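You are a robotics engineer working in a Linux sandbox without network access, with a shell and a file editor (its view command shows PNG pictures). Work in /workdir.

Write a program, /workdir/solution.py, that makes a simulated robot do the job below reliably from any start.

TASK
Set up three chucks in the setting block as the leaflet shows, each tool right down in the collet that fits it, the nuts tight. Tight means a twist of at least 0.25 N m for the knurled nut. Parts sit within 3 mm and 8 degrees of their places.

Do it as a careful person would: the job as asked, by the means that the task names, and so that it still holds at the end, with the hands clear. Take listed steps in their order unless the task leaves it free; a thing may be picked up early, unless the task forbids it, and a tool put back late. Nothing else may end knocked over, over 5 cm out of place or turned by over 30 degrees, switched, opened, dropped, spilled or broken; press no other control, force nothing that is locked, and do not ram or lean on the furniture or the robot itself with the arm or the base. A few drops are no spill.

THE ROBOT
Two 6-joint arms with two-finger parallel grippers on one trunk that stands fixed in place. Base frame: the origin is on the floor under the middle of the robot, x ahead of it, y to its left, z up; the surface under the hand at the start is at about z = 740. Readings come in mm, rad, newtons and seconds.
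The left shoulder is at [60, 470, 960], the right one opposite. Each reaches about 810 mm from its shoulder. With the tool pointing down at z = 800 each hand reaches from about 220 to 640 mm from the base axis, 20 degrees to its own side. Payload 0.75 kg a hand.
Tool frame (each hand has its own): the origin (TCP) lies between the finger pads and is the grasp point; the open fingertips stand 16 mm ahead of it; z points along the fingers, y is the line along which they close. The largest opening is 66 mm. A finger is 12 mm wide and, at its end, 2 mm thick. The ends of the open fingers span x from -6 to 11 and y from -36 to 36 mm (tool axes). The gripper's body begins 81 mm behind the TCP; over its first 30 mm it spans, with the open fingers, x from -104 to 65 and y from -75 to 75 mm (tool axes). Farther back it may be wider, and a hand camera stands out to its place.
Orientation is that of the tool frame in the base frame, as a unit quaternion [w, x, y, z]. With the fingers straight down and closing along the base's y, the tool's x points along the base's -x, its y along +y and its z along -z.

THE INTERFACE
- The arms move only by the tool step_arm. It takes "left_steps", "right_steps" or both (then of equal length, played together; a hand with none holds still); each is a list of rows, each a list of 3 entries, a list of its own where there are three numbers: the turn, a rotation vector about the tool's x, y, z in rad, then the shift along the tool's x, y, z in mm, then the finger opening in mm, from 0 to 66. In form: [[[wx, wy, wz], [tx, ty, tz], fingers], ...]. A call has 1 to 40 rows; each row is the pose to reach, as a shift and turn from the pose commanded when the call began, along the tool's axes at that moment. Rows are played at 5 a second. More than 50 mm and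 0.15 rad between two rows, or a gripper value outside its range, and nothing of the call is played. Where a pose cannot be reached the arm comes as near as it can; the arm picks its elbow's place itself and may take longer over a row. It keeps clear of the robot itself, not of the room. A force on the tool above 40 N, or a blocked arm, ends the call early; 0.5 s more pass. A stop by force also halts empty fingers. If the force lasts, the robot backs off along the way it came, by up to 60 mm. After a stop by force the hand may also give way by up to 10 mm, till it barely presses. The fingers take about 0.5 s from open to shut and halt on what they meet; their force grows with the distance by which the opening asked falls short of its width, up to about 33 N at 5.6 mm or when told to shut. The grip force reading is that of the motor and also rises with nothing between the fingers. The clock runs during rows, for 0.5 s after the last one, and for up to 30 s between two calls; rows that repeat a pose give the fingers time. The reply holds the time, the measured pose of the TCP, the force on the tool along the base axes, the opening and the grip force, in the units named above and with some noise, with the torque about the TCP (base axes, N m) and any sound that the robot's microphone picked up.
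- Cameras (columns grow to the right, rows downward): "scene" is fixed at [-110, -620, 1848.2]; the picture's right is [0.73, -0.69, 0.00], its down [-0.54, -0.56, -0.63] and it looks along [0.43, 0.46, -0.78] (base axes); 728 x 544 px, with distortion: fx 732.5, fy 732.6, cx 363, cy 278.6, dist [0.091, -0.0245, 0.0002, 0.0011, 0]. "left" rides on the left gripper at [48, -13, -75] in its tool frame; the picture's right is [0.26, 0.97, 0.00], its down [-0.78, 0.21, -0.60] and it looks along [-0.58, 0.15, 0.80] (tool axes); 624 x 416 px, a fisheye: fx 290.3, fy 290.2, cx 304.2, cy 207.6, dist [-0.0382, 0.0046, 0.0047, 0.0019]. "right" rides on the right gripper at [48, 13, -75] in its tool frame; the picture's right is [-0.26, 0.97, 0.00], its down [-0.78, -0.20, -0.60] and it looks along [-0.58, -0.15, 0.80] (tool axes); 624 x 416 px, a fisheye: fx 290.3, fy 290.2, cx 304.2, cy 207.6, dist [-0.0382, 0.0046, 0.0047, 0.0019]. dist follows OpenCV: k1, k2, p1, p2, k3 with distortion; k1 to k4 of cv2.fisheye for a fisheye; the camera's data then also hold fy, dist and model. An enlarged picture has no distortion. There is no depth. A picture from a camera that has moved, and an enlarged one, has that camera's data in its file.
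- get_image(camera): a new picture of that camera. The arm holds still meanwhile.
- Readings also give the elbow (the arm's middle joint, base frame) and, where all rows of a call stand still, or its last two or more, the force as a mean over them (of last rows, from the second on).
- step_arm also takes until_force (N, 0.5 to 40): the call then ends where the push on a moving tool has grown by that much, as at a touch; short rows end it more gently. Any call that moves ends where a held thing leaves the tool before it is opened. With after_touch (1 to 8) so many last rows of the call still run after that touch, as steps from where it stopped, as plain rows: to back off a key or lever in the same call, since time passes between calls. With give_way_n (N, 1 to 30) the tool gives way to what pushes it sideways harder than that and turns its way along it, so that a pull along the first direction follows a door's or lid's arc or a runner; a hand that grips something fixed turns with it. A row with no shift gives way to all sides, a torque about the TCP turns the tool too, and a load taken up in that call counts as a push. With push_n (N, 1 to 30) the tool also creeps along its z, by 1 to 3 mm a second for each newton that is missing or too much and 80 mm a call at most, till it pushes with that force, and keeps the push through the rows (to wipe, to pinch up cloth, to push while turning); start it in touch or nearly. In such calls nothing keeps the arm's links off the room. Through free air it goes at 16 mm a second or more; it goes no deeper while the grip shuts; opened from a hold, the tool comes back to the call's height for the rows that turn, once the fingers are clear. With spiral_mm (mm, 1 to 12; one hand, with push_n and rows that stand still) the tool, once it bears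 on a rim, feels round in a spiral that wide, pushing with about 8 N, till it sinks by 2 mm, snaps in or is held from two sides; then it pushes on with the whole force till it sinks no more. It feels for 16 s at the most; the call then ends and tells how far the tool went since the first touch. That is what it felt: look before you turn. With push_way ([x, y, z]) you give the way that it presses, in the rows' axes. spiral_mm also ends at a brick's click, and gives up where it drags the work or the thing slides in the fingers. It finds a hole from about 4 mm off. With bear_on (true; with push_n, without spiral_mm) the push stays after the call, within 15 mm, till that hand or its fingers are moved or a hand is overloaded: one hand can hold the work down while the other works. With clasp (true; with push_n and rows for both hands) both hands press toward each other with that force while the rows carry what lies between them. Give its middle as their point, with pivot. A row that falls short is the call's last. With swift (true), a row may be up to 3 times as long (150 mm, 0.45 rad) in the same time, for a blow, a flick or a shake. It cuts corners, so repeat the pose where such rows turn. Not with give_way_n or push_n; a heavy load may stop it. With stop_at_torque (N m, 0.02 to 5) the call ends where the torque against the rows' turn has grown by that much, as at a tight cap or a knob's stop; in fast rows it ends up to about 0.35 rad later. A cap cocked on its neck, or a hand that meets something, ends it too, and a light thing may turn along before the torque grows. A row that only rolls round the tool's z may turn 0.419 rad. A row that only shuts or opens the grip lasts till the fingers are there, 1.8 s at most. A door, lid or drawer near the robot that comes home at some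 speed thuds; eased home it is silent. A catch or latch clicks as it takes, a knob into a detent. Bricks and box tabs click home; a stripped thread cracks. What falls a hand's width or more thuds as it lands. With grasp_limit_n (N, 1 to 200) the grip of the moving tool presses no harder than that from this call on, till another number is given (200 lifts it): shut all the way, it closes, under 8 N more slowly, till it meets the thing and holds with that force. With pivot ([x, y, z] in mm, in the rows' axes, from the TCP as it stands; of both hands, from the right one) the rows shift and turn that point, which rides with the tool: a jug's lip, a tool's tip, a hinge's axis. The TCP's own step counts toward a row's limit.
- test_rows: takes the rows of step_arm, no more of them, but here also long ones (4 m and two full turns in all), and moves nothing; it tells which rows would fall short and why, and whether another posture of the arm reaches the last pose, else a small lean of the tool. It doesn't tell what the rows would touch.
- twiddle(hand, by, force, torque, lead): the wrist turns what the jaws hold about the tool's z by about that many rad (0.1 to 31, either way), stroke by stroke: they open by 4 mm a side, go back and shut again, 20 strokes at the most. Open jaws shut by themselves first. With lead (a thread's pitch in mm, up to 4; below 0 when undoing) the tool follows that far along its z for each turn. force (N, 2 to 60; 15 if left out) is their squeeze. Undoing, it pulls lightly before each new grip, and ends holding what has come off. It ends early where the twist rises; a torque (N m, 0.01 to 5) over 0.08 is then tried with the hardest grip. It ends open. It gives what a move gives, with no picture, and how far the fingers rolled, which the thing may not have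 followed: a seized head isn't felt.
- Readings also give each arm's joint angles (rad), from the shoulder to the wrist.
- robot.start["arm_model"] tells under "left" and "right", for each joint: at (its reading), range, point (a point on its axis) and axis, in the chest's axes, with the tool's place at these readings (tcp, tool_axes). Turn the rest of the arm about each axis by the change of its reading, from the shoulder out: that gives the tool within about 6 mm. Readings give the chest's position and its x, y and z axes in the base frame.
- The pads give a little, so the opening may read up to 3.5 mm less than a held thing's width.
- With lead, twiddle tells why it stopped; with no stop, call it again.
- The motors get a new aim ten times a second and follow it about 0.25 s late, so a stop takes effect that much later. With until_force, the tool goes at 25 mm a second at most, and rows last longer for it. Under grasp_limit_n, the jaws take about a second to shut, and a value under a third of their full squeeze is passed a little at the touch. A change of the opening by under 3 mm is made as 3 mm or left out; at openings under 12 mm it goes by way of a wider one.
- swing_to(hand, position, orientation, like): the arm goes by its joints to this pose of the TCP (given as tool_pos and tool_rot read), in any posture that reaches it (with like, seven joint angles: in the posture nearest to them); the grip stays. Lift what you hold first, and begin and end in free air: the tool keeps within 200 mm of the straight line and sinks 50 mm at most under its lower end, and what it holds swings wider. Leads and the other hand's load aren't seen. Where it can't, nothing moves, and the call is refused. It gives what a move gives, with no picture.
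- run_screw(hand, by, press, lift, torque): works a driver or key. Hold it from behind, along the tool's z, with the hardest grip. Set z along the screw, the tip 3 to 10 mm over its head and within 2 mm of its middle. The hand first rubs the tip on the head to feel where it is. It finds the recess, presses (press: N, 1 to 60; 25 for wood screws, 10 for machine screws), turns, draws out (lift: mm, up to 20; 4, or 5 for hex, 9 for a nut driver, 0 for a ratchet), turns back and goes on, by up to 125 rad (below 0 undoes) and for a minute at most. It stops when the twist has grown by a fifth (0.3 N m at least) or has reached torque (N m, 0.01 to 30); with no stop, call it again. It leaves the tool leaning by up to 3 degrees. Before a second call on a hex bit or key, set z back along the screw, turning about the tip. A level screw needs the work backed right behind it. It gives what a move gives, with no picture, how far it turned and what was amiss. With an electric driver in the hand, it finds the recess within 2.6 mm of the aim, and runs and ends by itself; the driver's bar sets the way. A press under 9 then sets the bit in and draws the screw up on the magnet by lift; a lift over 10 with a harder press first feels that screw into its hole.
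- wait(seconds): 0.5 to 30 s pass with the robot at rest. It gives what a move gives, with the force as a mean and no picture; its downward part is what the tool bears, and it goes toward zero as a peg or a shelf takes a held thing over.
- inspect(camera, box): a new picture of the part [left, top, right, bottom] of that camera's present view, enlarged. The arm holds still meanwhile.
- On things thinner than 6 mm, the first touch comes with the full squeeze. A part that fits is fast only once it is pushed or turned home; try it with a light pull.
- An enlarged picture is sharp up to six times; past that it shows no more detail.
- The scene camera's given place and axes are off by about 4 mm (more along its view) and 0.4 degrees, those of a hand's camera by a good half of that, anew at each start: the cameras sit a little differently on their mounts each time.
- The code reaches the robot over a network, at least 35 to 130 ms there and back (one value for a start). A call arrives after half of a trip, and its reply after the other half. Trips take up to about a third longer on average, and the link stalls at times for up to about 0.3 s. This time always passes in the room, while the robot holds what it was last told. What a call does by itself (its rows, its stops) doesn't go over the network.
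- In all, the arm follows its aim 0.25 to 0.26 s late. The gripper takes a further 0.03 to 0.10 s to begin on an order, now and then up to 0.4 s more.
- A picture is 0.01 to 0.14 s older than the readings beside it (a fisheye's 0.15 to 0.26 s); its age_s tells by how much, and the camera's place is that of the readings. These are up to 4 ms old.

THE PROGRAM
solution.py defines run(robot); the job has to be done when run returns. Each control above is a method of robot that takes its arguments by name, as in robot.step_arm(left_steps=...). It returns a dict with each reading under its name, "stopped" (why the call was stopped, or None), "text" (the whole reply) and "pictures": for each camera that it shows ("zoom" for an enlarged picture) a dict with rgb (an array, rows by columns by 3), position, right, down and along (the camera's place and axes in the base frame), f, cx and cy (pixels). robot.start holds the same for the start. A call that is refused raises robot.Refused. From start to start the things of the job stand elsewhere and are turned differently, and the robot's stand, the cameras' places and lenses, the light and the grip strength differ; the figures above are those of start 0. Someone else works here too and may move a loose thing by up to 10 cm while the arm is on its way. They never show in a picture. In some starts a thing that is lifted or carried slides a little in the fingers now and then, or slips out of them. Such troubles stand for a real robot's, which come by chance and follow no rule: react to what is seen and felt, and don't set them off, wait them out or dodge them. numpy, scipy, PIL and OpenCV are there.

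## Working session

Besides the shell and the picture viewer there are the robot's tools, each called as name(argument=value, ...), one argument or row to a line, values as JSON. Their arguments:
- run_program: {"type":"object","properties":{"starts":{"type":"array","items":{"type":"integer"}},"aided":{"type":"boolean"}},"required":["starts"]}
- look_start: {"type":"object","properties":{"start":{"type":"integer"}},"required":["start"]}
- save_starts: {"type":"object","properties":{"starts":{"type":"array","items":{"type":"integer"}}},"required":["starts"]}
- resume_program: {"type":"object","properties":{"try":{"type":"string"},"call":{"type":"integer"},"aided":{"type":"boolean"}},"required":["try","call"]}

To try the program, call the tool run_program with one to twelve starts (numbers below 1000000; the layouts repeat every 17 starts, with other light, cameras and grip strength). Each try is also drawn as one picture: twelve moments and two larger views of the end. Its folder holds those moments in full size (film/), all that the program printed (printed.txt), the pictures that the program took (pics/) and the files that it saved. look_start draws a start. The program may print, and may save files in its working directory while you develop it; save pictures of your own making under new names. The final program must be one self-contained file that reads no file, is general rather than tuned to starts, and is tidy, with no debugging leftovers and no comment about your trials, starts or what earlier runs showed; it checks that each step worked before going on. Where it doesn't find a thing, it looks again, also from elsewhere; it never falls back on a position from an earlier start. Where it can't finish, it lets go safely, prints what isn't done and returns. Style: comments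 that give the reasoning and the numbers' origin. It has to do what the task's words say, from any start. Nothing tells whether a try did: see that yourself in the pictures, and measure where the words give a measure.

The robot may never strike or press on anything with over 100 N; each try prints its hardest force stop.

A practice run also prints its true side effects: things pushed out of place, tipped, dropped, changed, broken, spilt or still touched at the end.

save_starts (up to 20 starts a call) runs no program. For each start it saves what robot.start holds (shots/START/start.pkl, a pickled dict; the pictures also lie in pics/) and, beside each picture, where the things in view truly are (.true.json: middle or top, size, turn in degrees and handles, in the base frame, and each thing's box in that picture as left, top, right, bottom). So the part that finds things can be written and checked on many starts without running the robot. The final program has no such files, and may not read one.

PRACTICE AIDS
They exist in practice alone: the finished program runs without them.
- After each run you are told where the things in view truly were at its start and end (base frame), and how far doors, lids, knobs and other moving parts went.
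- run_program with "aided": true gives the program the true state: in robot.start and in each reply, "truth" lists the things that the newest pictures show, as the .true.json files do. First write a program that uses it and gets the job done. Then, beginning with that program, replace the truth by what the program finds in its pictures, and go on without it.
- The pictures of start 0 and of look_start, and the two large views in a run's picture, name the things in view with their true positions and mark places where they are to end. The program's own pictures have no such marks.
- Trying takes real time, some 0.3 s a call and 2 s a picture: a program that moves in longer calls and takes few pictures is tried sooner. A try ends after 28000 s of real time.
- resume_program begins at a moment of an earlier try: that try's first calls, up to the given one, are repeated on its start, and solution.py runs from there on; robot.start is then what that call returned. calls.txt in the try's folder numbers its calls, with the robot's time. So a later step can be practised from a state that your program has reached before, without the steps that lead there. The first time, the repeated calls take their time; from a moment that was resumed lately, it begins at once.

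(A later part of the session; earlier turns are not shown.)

```bash
cd /workdir && cat src/a_base.py src/b_shapes.py
```

```text
"""Set up three collet chucks in the setting block, as the leaflet shows.

The order is the leaflet's: the bodies into the sockets T1 to T3, the collets
(small, medium, large), the tools (edge finder, reamer, test bar), then the
nuts over the tools, screwed tight.

Lengths are in mm, angles in rad, poses are 4 x 4 matrices in the base frame.
"""
from collections import namedtuple
from copy import copy
from itertools import chain, islice, permutations

import cv2
import numpy as np
from scipy.optimize import least_squares
from scipy.spatial.distance import cdist
from scipy.spatial.transform import Rotation

DEG = np.pi / 180
TABLE = 740.0
UP = np.array([0.0, 0.0, 1.0])


class Trouble(Exception):
    """A step did not work; the message says which."""


class Shortfall(Trouble):
    """The arm could not go as far as it was told to."""


class Cramped(Trouble):
    """There is no room for a hand at a part."""


class Hopeless(Exception):
    """Trying again would not help."""


# ------------------------------------------------------------------ geometry

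def length(v):
    return np.linalg.norm(v, axis=-1)


def unit(v):
    return v / (length(v)[..., None] + 1e-12)


def wrapped(angle, period=2 * np.pi):
    return (angle + period / 2) % period - period / 2


def spin(axis, angle):
    """Rotation matrices about x, y or z (axis 0, 1, 2), for any array of angles."""
    angle = np.asarray(angle, float)
    i, j = (axis + 1) % 3, (axis + 2) % 3
    R = np.zeros(angle.shape + (3, 3))
    R[..., axis, axis] = 1
    R[..., i, i] = R[..., j, j] = np.cos(angle)
    R[..., j, i] = np.sin(angle)
    R[..., i, j] = -np.sin(angle)
    return R


def turn(vector):
    return cv2.Rodrigues(np.array(vector, float))[0]


def turn_of(R):
    return Rotation.from_matrix(R).as_rotvec()


def frame(R=np.eye(3), p=(0, 0, 0)):
    R, p = np.asarray(R, float), np.asarray(p, float)
    T = np.zeros(np.broadcast_shapes(R.shape[:-2], p.shape[:-1]) + (4, 4))
    T[..., :3, :3], T[..., :3, 3], T[..., 3, 3] = R, p, 1
    return T


def inverse(T):
    back = np.swapaxes(T[..., :3, :3], -1, -2)
    return frame(back, -(back @ T[..., :3, 3:])[..., 0])


def apply(T, points):
    return np.asarray(points, float) @ T[:3, :3].T + T[:3, 3]


def shifted(T, by):
    return frame(T[..., :3, :3], T[..., :3, 3] + by)


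def motion(x, about):
    """The rigid motion that turns by x[3:6] about a point and shifts by x[:3]."""
    R = turn(x[3:6])
    return frame(R, about + x[:3] - R @ about)


def standing(x, y, z=TABLE, yaw=0.0):
    return frame(spin(2, yaw), (x, y, z))


def yaw_of(T):
    return np.arctan2(T[1, 0], T[0, 0])


def lean_of(T):
    return np.arccos(np.clip(T[2, 2], -1, 1))


def turned_like(T, other):
    """The pose T, turned about its own z to be as like another as may be."""
    return T @ frame(spin(2, yaw_of(inverse(T) @ other)))


def hand_axes(heading, tilt):
    """Fingers raised by tilt from straight down toward heading; they close level."""
    return spin(2, heading) @ spin(1, -np.asarray(tilt)) @ np.diag([-1.0, 1.0, -1.0])


# -------------------------------------------------------------------- shapes
# Sizes were read off enlarged pictures of the parts. An edge is handled as a
# short run of 5 points; shapes give the edges that an eye would see of them.

def straight_edges(a, b, step):
    a, b = np.array(a, float), np.array(b, float)
    n = max(1, int(round(length(b - a) / step)))
    return (a + (np.arange(5 * n)[:, None] + 0.5) / (5 * n) * (b - a)).reshape(n, 5, 3)


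def round_edges(radius, z, n, first=0.0, last=2 * np.pi):
    a = first + (last - first) * (np.arange(5 * n) + 0.5) / (5 * n)
    return np.stack([radius * np.cos(a), radius * np.sin(a), z + 0 * a], -1).reshape(n, 5, 3)


def flatted_edges(radius, flat, z):
    """The outline of a round shank with two flats across x."""
    a = np.arccos(flat / radius)
    half = 0.9 * radius * np.sin(a)
    side = np.concatenate([straight_edges((flat, -half, z), (flat, half, z), half / 2),
                           round_edges(radius, z, 8, a + 0.04, np.pi - a - 0.04)])
    return np.concatenate([side, side * [-1, -1, 1]])


def outermost(rim, eye):
    """The two points of a level rim that an eye sees farthest to either side."""
    sight = rim[:, :2] - eye[:2]
    across = (sight[:, 0] * eye[1] - sight[:, 1] * eye[0]) / length(sight)
    return list(rim[[across.argmin(), across.argmax()]])


def box_distance(P, low, high):
    d = np.maximum(np.array(low) - P, P - np.array(high))
    return length(np.maximum(d, 0)) + np.minimum(d.max(-1), 0)


class Shape:
    """What the shapes have in common.

    yaws: turns about its axis at which to seek it. yaw_doubt: how far a fit may turn it on.
    """

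    weight, yaws, yaw_doubt = 0.0, (0.0,), 0.0
    NEAR = 600.0          # only a camera nearer than this makes out a reamer's teeth


class Lathe(Shape):
    """A turned part: its foot is at z = 0 and its axis is z.

    profile: the closed section (radius, z). rings: (radius, z) of edges that show.
    flanks: (radius, z, radius, z) of cones whose outlines show.
    domes: (radius, z of the centre, own radius) of rounded upper shoulders; with an
    own radius below 0, of a bore's rounded mouth.
    lean: of its axis when it lies on the bench, as follows from the profile.
    """

    GRAIN = 4

    def __init__(self, name, weight, lean, profile, rings, flanks, domes=()):
        self.name, self.weight = name, weight
        self.rings, self.flanks, self.domes = rings, flanks, domes
        self.profile = np.array(profile, float)
        self.radius, self.height = self.profile.max(0)
        lowest = (self.profile @ [-np.sin(lean), np.cos(lean)]).min()
        self.lying = frame(spin(1, lean), (-self.height / 2 * np.sin(lean), 0, -lowest))
        size = (int((self.height + 8) * self.GRAIN), int((self.radius + 4) * self.GRAIN))
        solid = np.zeros(size, np.uint8)
        corners = np.round((self.profile + [0, 4]) * self.GRAIN * 16).astype(np.int32)
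        cv2.fillPoly(solid, [corners], 1, shift=4)
        self.field = (cv2.distanceTransform(1 - solid, cv2.DIST_L2, 5)
                      - cv2.distanceTransform(solid, cv2.DIST_L2, 5)) / self.GRAIN
        circles = [circle for r0, z0, r1, z1 in flanks
                   for circle in np.linspace((r0, z0), (r1, z1), 2 + int(abs(z1 - z0) / 8))]
        top_rim = max(corner for corner in profile if corner[1] > self.height - 1)
        self.points = np.concatenate([round_edges(r, z, 3).reshape(-1, 3) for r, z in circles + [top_rim]])

    def distance(self, P):
        row, column = (P[..., 2] + 4) * self.GRAIN, np.hypot(P[..., 0], P[..., 1]) * self.GRAIN
        i = np.clip(row, 0, self.field.shape[0] - 1)
        j = np.minimum(column, self.field.shape[1] - 1)
        beyond = np.hypot(row - i, column - j) / self.GRAIN
        return self.field[np.rint(i).astype(int), np.rint(j).astype(int)] + beyond

    def edges(self, eye):
        found = [round_edges(r, z, int(10 + r * 0.7)) for r, z in self.rings]
        away, bearing = np.hypot(eye[0], eye[1]), np.arctan2(eye[1], eye[0])
        for r0, z0, r1, z1 in self.flanks:
            cosine = (r0 + (r1 - r0) / (z1 - z0) * (eye[2] - z0)) / (away + 1e-9)
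            if abs(cosine) < 0.97:
                for a in bearing + np.arccos(cosine) * np.array([-1, 1]):
                    c, s = np.cos(a), np.sin(a)
                    found.append(straight_edges((r0 * c, r0 * s, z0), (r1 * c, r1 * s, z1), 4))
        for r, z, size in self.domes:
            core = round_edges(r, z, int(14 + r))
            outward = unit(core * [1, 1, 0]) * np.sign(size)
            slope = np.arctan(((core - eye) * outward).sum(-1) / (eye[2] - z + 1e-9))[..., None]
            # Where a mouth faces the eye, its edge is where the dark of the bore begins.
            slope = np.maximum(slope, 0) if size < 0 else slope
            found.append((core + abs(size) * (np.cos(slope) * outward + np.sin(slope) * UP))[slope[:, 2, 0] > -0.1])
        return np.concatenate(found)


class Body(Lathe):
    """The chuck body: a turned part whose shank has two flats."""

    SHANK, FLAT, SHANK_LENGTH = 12.5, 10.4, 32.0
    yaw_doubt = 0.03

    def __init__(self):
        super().__init__(
            "chuck body", 2.9, 74 * DEG,
            [(0, 0), (11.7, 0), (12.5, 0.8), (12.5, 32), (21, 32), (21, 40), (19, 42), (21, 44),
             (21, 52), (18.8, 52), (18.8, 66), (15.7, 66), (12, 38), (0, 38)],
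            [(21, 32.1), (21, 40), (21, 44), (21, 51.6), (18.8, 65.4), (15.7, 65.2)],
            [(21, 33, 21, 39), (21, 45, 21, 51), (18.8, 53, 18.8, 65)])
        shank = [flatted_edges(self.SHANK, self.FLAT, z)[:, 2] for z in (0, 8, 16, 24)]
        self.points = np.concatenate([self.points] + shank)

    def distance(self, P):
        cut = np.minimum(np.abs(P[..., 0]) - self.FLAT, self.SHANK_LENGTH - P[..., 2])
        return np.maximum(super().distance(P), cut)

    def edges(self, eye):
        foot = flatted_edges(self.SHANK, self.FLAT, 1.1)
        rim = round_edges(self.SHANK, 0, 36).reshape(-1, 3)
        rim[:, 0] = rim[:, 0].clip(-self.FLAT, self.FLAT)
        # The corners of the flats tell the yaw best.
        corners = np.array([self.FLAT, np.sqrt(self.SHANK ** 2 - self.FLAT ** 2), 0]) * [[1, 1, 1], [1, -1, 1]]
        feet = outermost(rim, eye)
        feet += [c for c in np.vstack([corners, -corners]) if min(length(c - f) for f in feet[:2]) > 1]
        outline = [straight_edges(f + 2 * UP, f + 30 * UP, 4) for f in feet]
        return np.concatenate([super().edges(eye), foot] + outline)


class Reamer(Lathe):
    """Its upper 40 mm have six teeth, which only a hand camera can make out."""

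    TOOTH = [(-38.4, 4.65), (-14, 5.2), (0, 6.9), (12.5, 6.9)]       # its corners: degrees, radius
    yaws, yaw_doubt = np.arange(0, 60, 10) * DEG, 0.08

    def __init__(self):
        super().__init__(
            "reamer", 0.9, 89.5 * DEG, [(0, 0), (5.7, 0), (6.5, 0.8), (6.5, 56), (7, 57), (7, 96), (0, 96)],
            [(6.4, 0.6), (6, 95.8)], [(6.5, 2, 6.5, 55), (6.7, 58, 6.7, 95)])
        self.star = np.array([spin(2, (a + 60 * k) * DEG) @ (r, 0, 0) for k in range(6) for a, r in self.TOOTH])

    def edges(self, eye):
        plain = super().edges(eye)
        if length(eye) > self.NEAR:
            return plain
        top = self.star + 95.8 * UP
        teeth = [straight_edges(a, b, 3) for a, b in zip(top, np.roll(top, -1, 0))]
        flanks = [straight_edges(f + 58 * UP, f + 95 * UP, 4) for f in outermost(self.star * 7 / 6.9, eye)]
        return np.concatenate([plain[plain[:, 2, 2] < 56], round_edges(6.4, 55.8, 14)] + teeth + flanks)


class Slab(Shape):
    """A block with its foot at z = 0, its long side along y and a row of round holes."""

    def __init__(self, name, width, span, height, holes=()):
        self.name, self.height, self.holes = name, height, holes
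        self.half = np.array([width, span]) / 2
        self.radius = length(self.half)
        self.points = np.concatenate([self.outline(z)[:, 2] for z in (0, height)])

    def distance(self, P):
        return box_distance(P, np.r_[-self.half, 0], np.r_[self.half, self.height])

    def outline(self, z):
        corners = np.c_[self.half * [[-1, -1], [1, -1], [1, 1], [-1, 1]], [z] * 4]
        return np.concatenate([straight_edges(a + (b - a) * 0.02, b - (b - a) * 0.02, length(b - a) ** 0.6 / 2)
                               for a, b in zip(corners, np.roll(corners, -1, 0))])

    def edges(self, eye):
        return np.concatenate([self.outline(self.height)]
                              + [round_edges(r, self.height, 14) + [0, y, 0] for y, r in self.holes])


class SettingBlock(Slab):
    """The bolted block: three flatted sockets, T1 at +y, on a flange."""

    SOCKETS = (75.0, 0.0, -75.0)
    RADIUS, FLAT, CHAMFER = 12.7, 10.6, 0.5

    def __init__(self):
        super().__init__("setting block", 56, 216, 40)

    def distance(self, P):
        y = P[..., 1] - np.clip(np.rint(P[..., 1] / 75), -1, 1) * 75
        socket = np.minimum(self.RADIUS - np.hypot(P[..., 0], y), self.FLAT - np.abs(P[..., 0]))
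        # The flange is 8 thick; its bolts' heads stand 5 more above it.
        return np.minimum(np.maximum(super().distance(P), socket),
                          np.maximum(box_distance(P, (-46, -112, 0), (46, 112, 13)), socket))

    def edges(self, eye):
        found = [self.outline(self.height)]
        for y in self.SOCKETS:
            inner = flatted_edges(self.RADIUS, self.FLAT, self.height - self.CHAMFER) + [0, y, 0]
            outer = flatted_edges(self.RADIUS + self.CHAMFER, self.FLAT + self.CHAMFER, self.height) + [0, y, 0]
            # Where the chamfer faces the eye, the dark of the hole begins at its inner edge.
            normal = np.cross(outer[:, 2] - inner[:, 2], inner[:, -1] - inner[:, 0])
            faces = (normal * (eye - inner[:, 2])).sum(1) > 0
            found.append(np.where(faces[:, None, None], inner, outer))
        return np.concatenate(found)


class Collet(Lathe):
    def __init__(self, name, bore):
        super().__init__(
            name, 1.1, 81 * DEG,
            [(bore, 0), (11.5, 0), (15.3, 26), (14, 27), (16, 29.5), (16, 34), (12.5, 34),
             (12.5, 38.5), (11, 40), (bore + 1, 40), (bore, 39)],
            [(11.5, 0.4), (15.4, 25.7), (16, 29.3), (16, 33.5)],
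            [(11.7, 1, 15.2, 25), (16, 30, 16, 33)], [(10.6, 37.8, 2), (bore + 1, 39, -1)])
        self.bore = bore

    def edges(self, eye):
        """From below, the bore's other mouth shows too."""
        return np.concatenate([super().edges(eye)] + [round_edges(self.bore, 0, 12)] * int(eye[2] < 0))


BODY = Body()
COLLETS = [Collet("small collet", 5), Collet("medium collet", 6.5), Collet("large collet", 8)]
TOOLS = [
    Lathe("edge finder", 0.5, 88.5 * DEG,
          [(0, 0), (4.2, 0), (5, 0.8), (5, 57), (6.5, 58), (6.5, 78), (3, 78), (3, 88), (0, 88)],
          [(4.9, 0.6), (6.5, 62.2), (6.5, 72.2), (6.4, 77.8), (2.9, 87.8)],
          [(5, 2, 5, 56), (6.5, 59, 6.5, 77), (3, 79, 3, 87)]),
    Reamer(),
    Lathe("test bar", 1.5, 88 * DEG,
          [(0, 0), (7.2, 0), (8, 0.8), (8, 57), (10, 58), (10, 82), (8, 84), (0, 84)],
          [(7.8, 0.6)], [(7.9, 2, 7.9, 56), (9.85, 59, 9.85, 80)], [(7.05, 81, 2.8)])]
NUT = Lathe("knurled nut", 1.4, 90 * DEG,
            [(19.3, 0), (25, 0), (25, 18), (24, 18), (23.5, 21), (21, 23.5), (14.5, 24), (14.2, 20), (19.3, 18)],
            [(24.6, 0.3), (14.4, 23.7)], [(24.8, 1, 24.8, 17)], [(19.4, 19.2, 4.6)])
BLOCK = SettingBlock()
TOOL_BLOCK = Slab("tool block", 48, 160, 34)
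CHUCK_BLOCK = Slab("chuck block", 60, 200, 30, [(-70, 13.5), (0, 13.5), (70, 13.5)])


class Thing:
    """A shape at a pose. While it is held, in_hand is its pose in the tool frame and home
    where it was taken from. A lost thing may be anywhere.

    bore: a collet's, as measured. flats: the scores so far for each further turn of a body.
    """

    def __init__(self, shape, pose):
        self.shape, self.pose = shape, pose
        self.in_hand = self.home = self.bore = None
        self.yaw_known = self.lost = False
        self.flats = 0.0

    @property
    def middle(self):
        return apply(self.pose, (0, 0, self.shape.height / 2))

    @property
    def points(self):
        return apply(self.pose, self.shape.points)

    @property
    def upright(self):
        return lean_of(self.pose) < 30 * DEG

    def distance(self, P):
        return self.shape.distance((P - self.pose[:3, 3]) @ self.pose[:3, :3])


class Gripper:
    """The hand's shape at an opening, in the tool frame (measured on pictures of it)."""

    # A finger along z: its span in x, and its thickness outward from the pad.
    FINGER_Z = [-72, -62, -47, -32, 0, 16]
    FINGER = [[-22, -25, -28, -22, -8, -3], [22, 27, 33, 23, 13, 9], [25, 25, 25, 24, 9, 2.5]]
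    # Rails, motor, wrist, a second camera's case, the hand camera with its stalk.
    BOXES = [((-22, -75, -100), (22, 75, -72)), ((-25, -22, -135), (25, 22, -100)),
             ((-32, -32, -235), (32, 32, -135)), ((-110, -25, -140), (-22, 25, -95)),
             ((22, -24, -95), (67, 24, -69))]
    height, radius = 0.0, 250.0

    def __init__(self, opening):
        self.opening = opening

    def distance(self, P):
        """Roughly, and of the fingers alone: enough to tell what they hide."""
        low, high, thick = (np.interp(P[..., 2], self.FINGER_Z, v) for v in self.FINGER)
        out = np.abs(P[..., 1]) - self.opening / 2
        # Behind the tips, the inner faces draw back from each other.
        inner = 1.5 + 0.08 * (16 - P[..., 2])
        return np.maximum.reduce([low - P[..., 0], P[..., 0] - high, inner - out, out - thick, P[..., 2] - 16]) - 1.2

    def finger_points(self):
        found = []
        for z in np.r_[16:-10:-4.0, -12:-73:-7.5]:
            low, high, thick = (np.interp(z, self.FINGER_Z, v) for v in self.FINGER)
            for x in np.linspace(low, high, 3 + int((high - low) / 12)):
                found += [(x, side * (self.opening / 2 + y), z) for y in (0, thick) for side in (-1, 1)]
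        return np.array(found)

    @classmethod
    def case_points(cls):
        found = []
        for low, high in cls.BOXES:
            axes = [np.linspace(a, b, 2 + int((b - a) / 11)) for a, b in zip(low, high)]
            grid = np.stack(np.meshgrid(*axes), -1).reshape(-1, 3)
            found.append(grid[box_distance(grid, low, high) > -0.1])
        return np.concatenate(found)
```

```bash
cd /workdir && cat src/c_arm.py src/f_plan.py
```

```text
# ----------------------------------------------------------------------- arm

# Link lengths and shoulders, worked out from robot.start["arm_model"].
UPPER_ARM, FOREARM, HAND = 305.85, 300.0, 199.8
UPPER_ARM_BEND = np.arctan2(300, 59.55)
SHOULDER = {"left": np.array([60.0, 470.0, 960.0]), "right": np.array([60.0, -470.0, 960.0])}
# The left arm counts some joints the other way round; the third reading is a dummy.
JOINT_SIGN = {"left": np.array([-1, 1, 1, -1, 1, -1]), "right": np.ones(6)}
FLANGE_TO_TOOL = np.array([[0.0, 0, 1], [0, 1, 0], [-1, 0, 0]])
# The joints' ranges, less room for offsets and sag. The elbow (straight at
# 0.2) and the wrist's pitch (straight at 0) also stay off their singular places.
JOINT_LOW = np.array([-2.9, -1.7, 0.45, -2.9, 0.25, -2.9])
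JOINT_HIGH = np.array([2.9, 1.17, 2.95, 2.9, 2.08, 2.9])
WIDE_OPEN = 66.0


def forward(side, q):
    """The tool's pose for joint angles q (any array of them)."""
    q = np.asarray(q, float)
    upper, fore = UPPER_ARM_BEND - q[..., 1], np.pi / 2 - q[..., 1] - q[..., 2]
    out = UPPER_ARM * np.cos(upper) + FOREARM * np.cos(fore)
    high = UPPER_ARM * np.sin(upper) + FOREARM * np.sin(fore)
    wrist = SHOULDER[side] + np.stack([out * np.cos(q[..., 0]), out * np.sin(q[..., 0]), high], -1)
    R = (spin(2, q[..., 0]) @ spin(1, -fore) @ spin(0, q[..., 3]) @ spin(1, q[..., 4])
         @ spin(0, q[..., 5]) @ FLANGE_TO_TOOL)
    return frame(R, wrist + HAND * R[..., :, 2])


def backward(side, T):
    """Joint angles (elbow up) for tool poses; out of reach, the elbow comes out straight."""
    R = T[..., :3, :3]
    w = T[..., :3, 3] - HAND * R[..., :, 2] - SHOULDER[side]
    d = length(w)
    waist, slope = np.arctan2(w[..., 1], w[..., 0]), np.arcsin(w[..., 2] / d)
    square = UPPER_ARM ** 2 - FOREARM ** 2
    upper = slope + np.arccos(np.clip((d * d + square) / (2 * UPPER_ARM * d), -1, 1))
    fore = slope - np.arccos(np.clip((d * d - square) / (2 * FOREARM * d), -1, 1))
    M = np.swapaxes(spin(2, waist) @ spin(1, -fore), -1, -2) @ R @ FLANGE_TO_TOOL.T
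    shoulder = UPPER_ARM_BEND - upper
    return np.stack([waist, shoulder, np.pi / 2 - shoulder - fore,
                     np.arctan2(M[..., 1, 0], -M[..., 2, 0]),
                     np.arccos(np.clip(M[..., 0, 0], -1, 1)),
                     np.arctan2(M[..., 0, 1], M[..., 0, 2])], -1)


def joint_room(q):
    """How far the tightest joint is inside its working range (below 0: outside)."""
    return np.minimum(q - JOINT_LOW, JOINT_HIGH - q).min(-1)


def difference(A, B):
    """Shift and turn (base axes) that lead from pose B to pose A."""
    return np.r_[A[:3, 3] - B[:3, 3], turn_of(A[:3, :3] @ B[:3, :3].T)]


def jacobian(side, q, point=(0, 0, 0)):
    """How a point given in the tool frame moves and turns with each joint."""
    T = forward(side, q + np.vstack([np.zeros(6), 1e-5 * np.eye(6)])) @ frame(p=point)
    D = T[1:, :3, :3] @ T[0, :3, :3].T
    return np.vstack([(T[1:, :3, 3] - T[0, :3, 3]).T, D[:, 2, 1], D[:, 0, 2], D[:, 1, 0]]) / 1e-5


def limbs(side, q):
    """Balls (x, y, z, radius) that cover an arm from its foot to its fingertips."""
    upper = UPPER_ARM_BEND - q[1]
    elbow = SHOULDER[side] + UPPER_ARM * spin(2, q[0]) @ (np.cos(upper), 0, np.sin(upper))
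    hand = apply(forward(side, q), [(0, 0, -HAND), (0, 0, -100), (0, 0, 16)])
    balls = np.c_[np.vstack([SHOULDER[side] - 130 * UP, SHOULDER[side], elbow, hand]), [100, 65, 65, 65, 120, 60]]
    return np.concatenate([np.linspace(a, b, 8) for a, b in zip(balls, balls[1:])])


def stated_camera(data):
    u, _, v = np.linalg.svd(np.array([data["right"], data["down"], data["along"]], float).T)
    return frame(u @ v, data["position"])


class Arm:
    """One arm, steered by its joints.

    The readings differ from the truth by a fixed offset in each joint and by the
    camera's seat (self.error, found by calibrate). The joints also come to rest
    off their aim, by sag and by friction that trails the last movement. That lag
    is learned from every free move and added to the aim beforehand.
    """

    # Lag of each joint in mrad, per unit of: constant, own weight's lever (m), load's
    # moment (N m), direction, direction times moment. From the readings at rest.
    LAG = np.array([[0, 0, 25, -5, 0], [-3, 48, 7, -11, -2], [0, 32, 6, -6, -1],
                    [0, 9, 40, -4, 0], [0, 10, 22, -3, 0], [0, 0, 40, -5, 0]]) * 1e-3
    LAG_DOUBT = np.array([[1, 0, 0, 1, 0], [4, 8, 2, 3, 1], [4, 10, 2, 3, 1],
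                          [2, 5, 10, 2, 0], [2, 5, 5, 2, 0], [2, 0, 0, 2, 0]]) * 1e-3
    LAG_SCATTER = np.array([1.2, 3, 5, 3, 4.5, 3]) * 1e-3

    def __init__(self, robot, side):
        self.robot, self.side = robot, side
        self.error = np.zeros(12)
        self.lag = self.LAG.copy()
        self.lag_doubt = np.array([np.diag(d ** 2) for d in self.LAG_DOUBT])
        self.direction, self.moved = np.zeros(6), np.zeros(6, bool)
        self.opening = WIDE_OPEN
        self.held = self.hold = None
        self.aim_known = True
        self.take(robot.start)
        self.aim = self.read - self.expected_lag(self.read, self.direction)
        self.seat = inverse(forward(side, self.read)) @ stated_camera(robot.start["pictures"][side])
        self.eye = Camera(robot, self)
        self.parking = parking_joints(side, np.array(robot.start["pictures"]["scene"]["position"]))

    def take(self, reply):
        """Keep a reply's readings. Pose and joints are each rounded; together they are finer."""
        side = self.side
        w, x, y, z = reply[side + "_tool_rot"]
        pose = frame(Rotation.from_quat([x, y, z, w]).as_matrix(), reply[side + "_tool_pos"])
        joints = np.array(reply[side + "_joint angles"])[[0, 1, 3, 4, 5, 6]] * JOINT_SIGN[side]
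        self.read = self.joints_at(pose, joints, turn_doubt=6e-4, joint_doubt=6e-4)
        self.gap = reply[side + "_finger_gap"]
        self.squeeze = reply[side + "_finger_force"]
        self.reply = reply

    def order(self, control, **arguments):
        try:
            self.take(control(**arguments))
        except self.robot.Refused as refusal:
            raise Trouble("the %s arm refused: %s" % (self.side, refusal)) from None

    def joints_at(self, pose, guess, turn_doubt, joint_doubt):
        weight = 1 / np.repeat([0.06, turn_doubt], 3)
        J = jacobian(self.side, guess) * weight[:, None]
        miss = difference(pose, forward(self.side, guess)) * weight
        return guess + np.linalg.solve(J.T @ J + np.eye(6) / joint_doubt ** 2, J.T @ miss)

    @property
    def joints(self):
        return self.read + self.error[:6]

    @property
    def pose(self):
        return forward(self.side, self.joints)

    def camera(self, read, error=None):
        error = self.error if error is None else error
        return forward(self.side, read + error[:6]) @ self.seat @ motion(error[6:], np.zeros(3))

    def lag_terms(self, q, direction, push=0.0):
        """Pushing down on something acts on the joints like a load that pulls up."""
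        at = self.held.in_hand[:3, 3] if self.held else np.zeros(3)
        weight = self.held.shape.weight if self.held else 0.0
        lever = -jacobian(self.side, q, (0, 0, -HAND))[2] / 1000
        load = -jacobian(self.side, q, at)[2] / 1000
        lever[3:] = load[3:]
        return np.stack([np.ones(6), lever, (weight - push) * load, direction, direction * weight * np.abs(load)], 1)

    def expected_lag(self, q, direction, push=0.0):
        return (self.lag * self.lag_terms(q, direction, push)).sum(1)

    def learn_lag(self):
        """To be called after a move that nothing has hindered."""
        terms = self.lag_terms(self.read, self.direction)
        for j in np.flatnonzero(self.moved & self.aim_known):
            P, h = self.lag_doubt[j], terms[j]
            spread = h @ P @ h + self.LAG_SCATTER[j] ** 2
            surprise = self.read[j] - self.aim[j] - self.lag[j] @ h
            if surprise ** 2 < 16 * spread:
                self.lag[j] += P @ h / spread * surprise
                P -= np.outer(P @ h, P @ h) / spread
                P[[0, 3], [0, 3]] += (self.LAG_SCATTER[j] * np.array([0.15, 0.07])) ** 2

    def play(self, aims, opening=None, **options):
        """Send joint aims as rows. Tells whether they ended at a torque stop; other stops are trouble."""
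        if opening is not None:
            self.opening = float(np.clip(opening, 0, WIDE_OPEN))
        aims = self.within_row_limits(aims)
        for first in range(0, len(aims), 40):
            part = aims[first:first + 40]
            steps = inverse(forward(self.side, self.aim)) @ forward(self.side, part)
            rows = [[turn_of(T[:3, :3]).tolist(), T[:3, 3].tolist(), self.opening] for T in steps]
            self.order(self.robot.step_arm, **{self.side + "_steps": rows}, **options)
            self.aim = part[-1]
            if self.check_reply():
                return True
        return False

    def check_reply(self):
        stopped, part = self.reply["stopped"], self.held
        # The thinnest place of any part is 6 mm, and the pads give by up to 3.5. A part that
        # slides is at most 10 mm thinner; a nut that slips leaves the fingers on its tool.
        slipped = part is not None and self.gap < max(2.5, self.hold.width - 14)
        if slipped:
            part.pose, part.in_hand, part.lost, self.held = self.held_pose, None, True, None
        # Rows that fall short are not called a stop, but they too leave the aim unknown.
        short = "out of reach" in self.reply["text"]
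        if stopped or short:
            self.direction, self.aim_known = np.zeros(6), False
            self.aim = self.read - self.expected_lag(self.read, self.direction)
        if slipped:
            raise Trouble("the %s slipped out of the fingers" % part.shape.name)
        if stopped and "torque" not in stopped:
            raise Trouble("the %s arm %s" % (self.side, stopped))
        if short:
            raise Shortfall("the %s arm can go no farther" % self.side)
        return bool(stopped)

    def within_row_limits(self, aims):
        rows, last = [], self.aim
        for aim in aims:
            step = difference(forward(self.side, aim), forward(self.side, last))
            n = 1 + int(max(length(step[:3]) / 45, length(step[3:]) / 0.135))
            rows += [last + (aim - last) * (k + 1) / n for k in range(n)]
            last = aim
        return np.array(rows)

    def follow(self, path, opening=None, free=True, rest=1, push=0.0, **options):
        """Go through true joint angles, one a row, and rest for some rows at the last."""
        aims, last, travel = [], self.joints, np.zeros(6)
        for q in path:
            # A joint counts as reversed once it has to go back by 1.5 mrad.
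            moves = np.abs(q - last) > 1.5e-3
            way = np.where(moves, np.sign(q - last), self.direction)
            travel = np.where(way == self.direction, travel, 0) + np.where(moves, np.abs(q - last), 0)
            self.direction, last = way, np.where(moves, q, last)
            aims.append(q - self.error[:6] - self.expected_lag(q, way, push))
        stopped = self.play(aims + aims[-1:] * rest, opening, **options)
        self.moved = travel > 3e-3
        if free:
            self.learn_lag()
        return stopped

    def swing(self, q):
        """Go to true joint angles by swing_to, which also makes the aim known again."""
        self.direction = np.sign(q - self.joints)
        aim = q - self.error[:6] - self.expected_lag(q, self.direction)
        T = forward(self.side, aim)
        x, y, z, w = Rotation.from_matrix(T[:3, :3]).as_quat()
        like = np.insert(aim * JOINT_SIGN[self.side], 2, 0.0)
        self.order(self.robot.swing_to, hand=self.side, position=T[:3, 3].tolist(),
                   orientation=[w, x, y, z], like=like.tolist())
        self.aim, self.aim_known = aim, True
        self.check_reply()

    def grip(self, opening, rows=2, **options):
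        return self.play([self.aim] * rows, opening, **options)

    def relax(self):
        """Aim at where the arm is, so that it leans on nothing."""
        self.direction = np.zeros(6)
        self.follow([self.joints], free=False)

    @property
    def held_pose(self):
        return self.pose @ self.held.in_hand

    def holding_at(self, pose):
        """The tool pose that puts the held part at a pose."""
        return pose @ inverse(self.held.in_hand)

    def line(self, goal, start=None, step=4.0):
        """Joint angles along a straight line of the tool."""
        start = self.pose if start is None else start
        way = difference(goal, start)
        n = 1 + int(max(length(way[:3]) / step, length(way[3:]) / (step / 250)))
        poses = [motion(way * (k + 1) / n, start[:3, 3]) @ start for k in range(n)]
        return backward(self.side, np.array(poses))

    def glide(self, path, speed=150.0, **options):
        """Follow a path of joint angles at a speed (mm/s), easing in and out."""
        path = np.vstack([self.joints, path])
        T = forward(self.side, path)
        # A joint's turn counts like a shift at the hand's length.
        steps = np.maximum(length(np.diff(T[:, :3, 3], axis=0)),
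                           np.abs(np.diff(path, axis=0)).max(1) * HAND) + 1e-9
        along = np.r_[0, np.cumsum(steps)]
        n = 2 + int(along[-1] / (speed / 5))
        rates = np.minimum(np.minimum(np.arange(n) + 1, np.arange(n)[::-1] + 0.4), 2.5)
        marks = np.cumsum(rates) / rates.sum() * along[-1]
        return self.follow(np.stack([np.interp(marks, along, q) for q in path.T], 1), **options)

    def reach(self, goal, within):
        """Glide to a pose in a straight line. One miss may be chance; one that recurs is aimed off."""
        off = np.zeros(3)
        for attempt in range(6):
            self.glide(self.line(shifted(goal, off)), speed=60)
            miss = goal[:3, 3] - self.pose[:3, 3]
            say("  reach", miss)
            if length(miss) < within * (1 + attempt / 6):
                return
            if length(miss) > 14:
                break
            off += 0.6 * miss * (attempt > 0)
        raise Trouble("the %s hand is held up %.0f mm short" % (self.side, length(miss)))

    def rise(self, height, speed=80.0):
        """Straight up, as far as the joints allow; they have some room beyond their working range."""
        path = self.line(shifted(self.pose, height * UP))
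        path = path[np.minimum.accumulate(joint_room(path)) > -0.15]
        try:
            if len(path):
                self.glide(path, speed)
        except Shortfall:
            pass

    def leave(self):
        """Up to a height of 920, where the hand and what it holds are clear of the tallest chuck."""
        if self.pose[2, 3] < 900:
            self.rise(920 - self.pose[2, 3])


# ------------------------------------------------------------------ planning

CASE_POINTS = Gripper.case_points()
# Stands in for things not yet seen: the whole bench, up to above the tallest tool.
ANYTHING = Thing(Slab("anything", 2000, 2000, 115), standing(500, 0))


class Bench:
    """All that the hand has to keep clear of."""

    FAR = 28.0            # clearances beyond this are all the same
    STAND = (186, 830)    # front and top of the beam that carries the arms, as test_rows draws them

    def __init__(self, things, clutter=None):
        self.things, self.clutter = list(things), clutter

    def besides(self, *things):
        return [t for t in self.things if t not in things]

    def distance(self, P, without=()):
        found = np.minimum(np.minimum(P[:, 2] - TABLE, self.FAR), (P[:, [0, 2]] - self.STAND).max(1))
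        if self.clutter:
            found = np.minimum(found, self.clutter.distance(P))
        things = [t for t in self.things if t not in without and t.in_hand is None and not t.lost]
        low = np.flatnonzero(P[:, 2] < TABLE + 150 + self.FAR)
        Q = P[low]
        for thing in things:
            reach = np.hypot(thing.shape.radius, thing.shape.height / 2) + self.FAR
            near = low[((Q - thing.middle) ** 2).sum(1) < reach ** 2]
            found[near] = np.minimum(found[near], thing.distance(P[near]))
        return found

    def clearance(self, poses, points, without=()):
        """For each pose, the least distance of some points in its frame from anything."""
        found = [np.zeros(0)]
        for first in range(0, len(poses), 200):
            T = poses[first:first + 200]
            P = points @ np.swapaxes(T[:, :3, :3], 1, 2) + T[:, None, :3, 3]
            found.append(self.distance(P.reshape(-1, 3), without).reshape(len(T), -1).min(1))
        return np.concatenate(found)

    def hand_clearance(self, poses, opening, without=()):
        # The case is less well known than the fingers, and thin things can poke between its points.
        return np.minimum(self.clearance(poses, Gripper(opening).finger_points(), without),
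                          self.clearance(poses, CASE_POINTS, without) - 4)

    def awkwardness(self, side, tools, opening, rise, without=()):
        """A cost for working at each of the tool poses and rising from it; infinite where it can't be done."""
        room = np.min([joint_room(backward(side, shifted(tools, up * UP))) for up in (0, rise / 2, rise)], 0)
        clear = np.zeros(room.shape)
        # Heights are known better than places, and the fingertips work close above things.
        clear[room > 0] = self.hand_clearance(shifted(tools[room > 0], 4 * UP), opening, without)
        # The straighter the elbow and the flatter the hand, the more the hand scatters and yields.
        straight = np.maximum(1.3 - backward(side, tools)[..., 2], 0)
        cost = (3 * np.maximum(1 - room / 0.25, 0) ** 2 + 5 * np.maximum(1 - clear / 10, 0) ** 2
                + 1.5 * straight ** 2 + 0.3 * (np.arccos(-tools[..., 2, 2].clip(-1, 1)) / (30 * DEG) - 0.8) ** 2)
        return np.where(clear > 3, cost, np.inf)

    def route(self, arm, goal, opening=None):
        """Legs of joint angles to the goal: up by the shoulder as far as needed, across, down."""
        start, held = arm.joints, arm.held
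        lifts = np.array([0, 0.04, 0.08, 0.14, 0.22, 0.32, 0.45, 0.6])
        best, roomiest = None, 0.4
        for up, down in sorted(((a, b) for a in lifts for b in lifts), key=sum):
            corners = [start, start - [0, up, 0, 0, 0, 0], goal - [0, down, 0, 0, 0, 0], goal]
            legs = [np.linspace(a, b, 2 + int(np.abs(b - a).max() / 0.02))
                    for a, b in zip(corners, corners[1:]) if np.any(a != b)]
            poses = forward(arm.side, np.concatenate(legs))
            room = self.hand_clearance(poses, opening or arm.gap)
            if held:
                room = np.minimum(room, self.clearance(poses, apply(held.in_hand, held.shape.points)))
            # Near its ends a route may be as tight as they are. On the way the arm trails by up
            # to 12 mm, and a part may also slide down in the fingers.
            way = np.r_[0, np.cumsum(length(np.diff(poses[:, :3, 3], axis=0)))]
            wanted = np.minimum(room[0] + 0.2 * way, room[-1] + 0.2 * (way[-1] - way)) - 1.5
            wanted = np.minimum(wanted, 23 if held else 15)
            share = 1 + ((room - wanted) / np.maximum(wanted, 5)).min()
            if share >= 1:
                return legs
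            if share > roomiest + 0.02:
                best, roomiest = legs, share
        return best

    def travel(self, arm, goal, opening=None):
        if not arm.aim_known:
            arm.swing(arm.joints)
        legs = self.route(arm, goal, opening)
        if legs is None:
            raise Trouble("no free way for the %s arm" % arm.side)
        for leg in legs:
            arm.glide(leg, speed=150 if arm.held else 220, opening=opening)


def parking_joints(side, eye):
    """Above the stand, out of the other arm's way, and hiding as little of the bench from an eye as may be."""
    spots, found = Survey.spots(20.0).reshape(-1, 1, 3), []
    for waist in np.array([90, 105]) * DEG * (-1 if side == "left" else 1):
        for out, up in ((250, 120), (250, -10), (190, -10)):
            q = backward(side, frame(hand_axes(waist, 0), SHOULDER[side] + spin(2, waist) @ (out, 0, up)))
            balls = limbs(side, q)
            found.append(((length(np.cross(balls[:, :3] - spots, unit(eye - spots))) < balls[:, 3]).any(1).sum(), q))
    return min(found, key=lambda f: f[0])[1]


class Hold:
    """How a shape is gripped: the point z of its axis lies ahead of the TCP, between the pads.

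    Heading and tilt of a grasp count in the part's frame; with a roll of a quarter turn the
    pads lie on its ends. rise: how far the hand lifts. spare: how much wider it opens.
    """

    HEADINGS = np.arange(0, 360, 5) * DEG

    def __init__(self, z, ahead, width, rise=40.0, tilts=(0, 70), roll=0.0, spare=16.0):
        self.z, self.ahead, self.width, self.rise, self.roll = z, ahead, width, rise, roll
        self.opening = min(width + spare, WIDE_OPEN)
        self.tilts = np.arange(tilts[0], tilts[1] + 1, 5) * DEG
        self.grasps = self.grasp(*np.meshgrid(self.HEADINGS, self.tilts))

    def grasp(self, heading, tilt):
        """The tool's pose in the part's frame. The pads' middle is 2.5 mm off the tool's z."""
        return frame(hand_axes(heading, tilt) @ spin(2, self.roll), (0, 0, self.z)) @ frame(p=(-2.5, 0, -self.ahead))

    def slide(self, part):
        """How far a held part is from where this hold should have it."""
        return length(apply(part.in_hand, self.z * UP) - (2.5, 0, self.ahead))


# The heights keep the fingertips some 3 mm above the bench, the block or the collet.
HOLDS = {BODY: Hold(49, 4, 42), NUT: Hold(12.5, 9, 50),
         TOOLS[0]: Hold(68, 4, 13, 48), TOOLS[1]: Hold(72, 4, 14, 48), TOOLS[2]: Hold(70, 4, 20, 48)}
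HOLDS.update({shape: Hold(32, 9, 32) for shape in COLLETS})
# The thinner a lying part, the nearer to the fingertips it has to be taken. Past the
# steepest tilts, the hand camera would meet the bench when the part is laid down.
LYING_HOLDS = {BODY: Hold(46, 8, 42, tilts=(20, 130)), NUT: Hold(12.5, 9, 50, tilts=(20, 145)),
               TOOLS[0]: Hold(67, 13, 13, tilts=(30, 130)), TOOLS[1]: Hold(67, 13, 14, tilts=(30, 130)),
               TOOLS[2]: Hold(68, 11, 20, tilts=(30, 130))}
LYING_HOLDS.update({shape: Hold(31, 10, 32, tilts=(20, 130)) for shape in COLLETS})
# One that stands on its head has to be laid down too, so it is taken as high up as its collar allows.
HEAD_HOLDS = {**LYING_HOLDS, BODY: Hold(37, 8, 42, tilts=(110, 130))}
HEAD_HOLDS.update({shape: Hold(28, 10, 32, tilts=(110, 135)) for shape in COLLETS})
# Heights and widths at which a part can be taken for want of room, just to get it into the open.
WAISTS = {BODY: [(8, 25), (18, 25), (37, 42), (46, 42), (61, 37.6)], NUT: [(12.5, 50)],
          TOOLS[0]: [(z, 10) for z in (8, 20, 32, 44)] + [(62, 13), (74, 13)],
          TOOLS[1]: [(z, 13) for z in (8, 20, 32, 44)] + [(60, 14), (74, 14), (88, 14)],
          TOOLS[2]: [(z, 16) for z in (8, 20, 32, 44)] + [(62, 20), (76, 20)]}
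WAISTS.update({shape: [(8, 27), (19, 30), (31, 32)] for shape in COLLETS})


def makeshift_holds(shape):
    """Narrowly opened, from any side and also askew, each with a cost; a short part can be taken by its ends."""
    ahead = LYING_HOLDS[shape].ahead
    # The farther from its middle and the more askew a part is held, the likelier it is to swing.
    holds = [(abs(z - shape.height / 2) / 15 + abs(skew) / 8,
              Hold(z, max(ahead, 19.5 - width / 2), width, 40, (0, 180), skew * DEG, 9 + abs(skew) / 3))
             for z, width in WAISTS[shape] for skew in range(-45, 46, 15)]
    return holds + [(0, Hold(shape.height / 2, ahead, shape.height, 40, (90, 90), roll * DEG, 9))
                    for roll in (-90, 90) if shape.height < 50]
```

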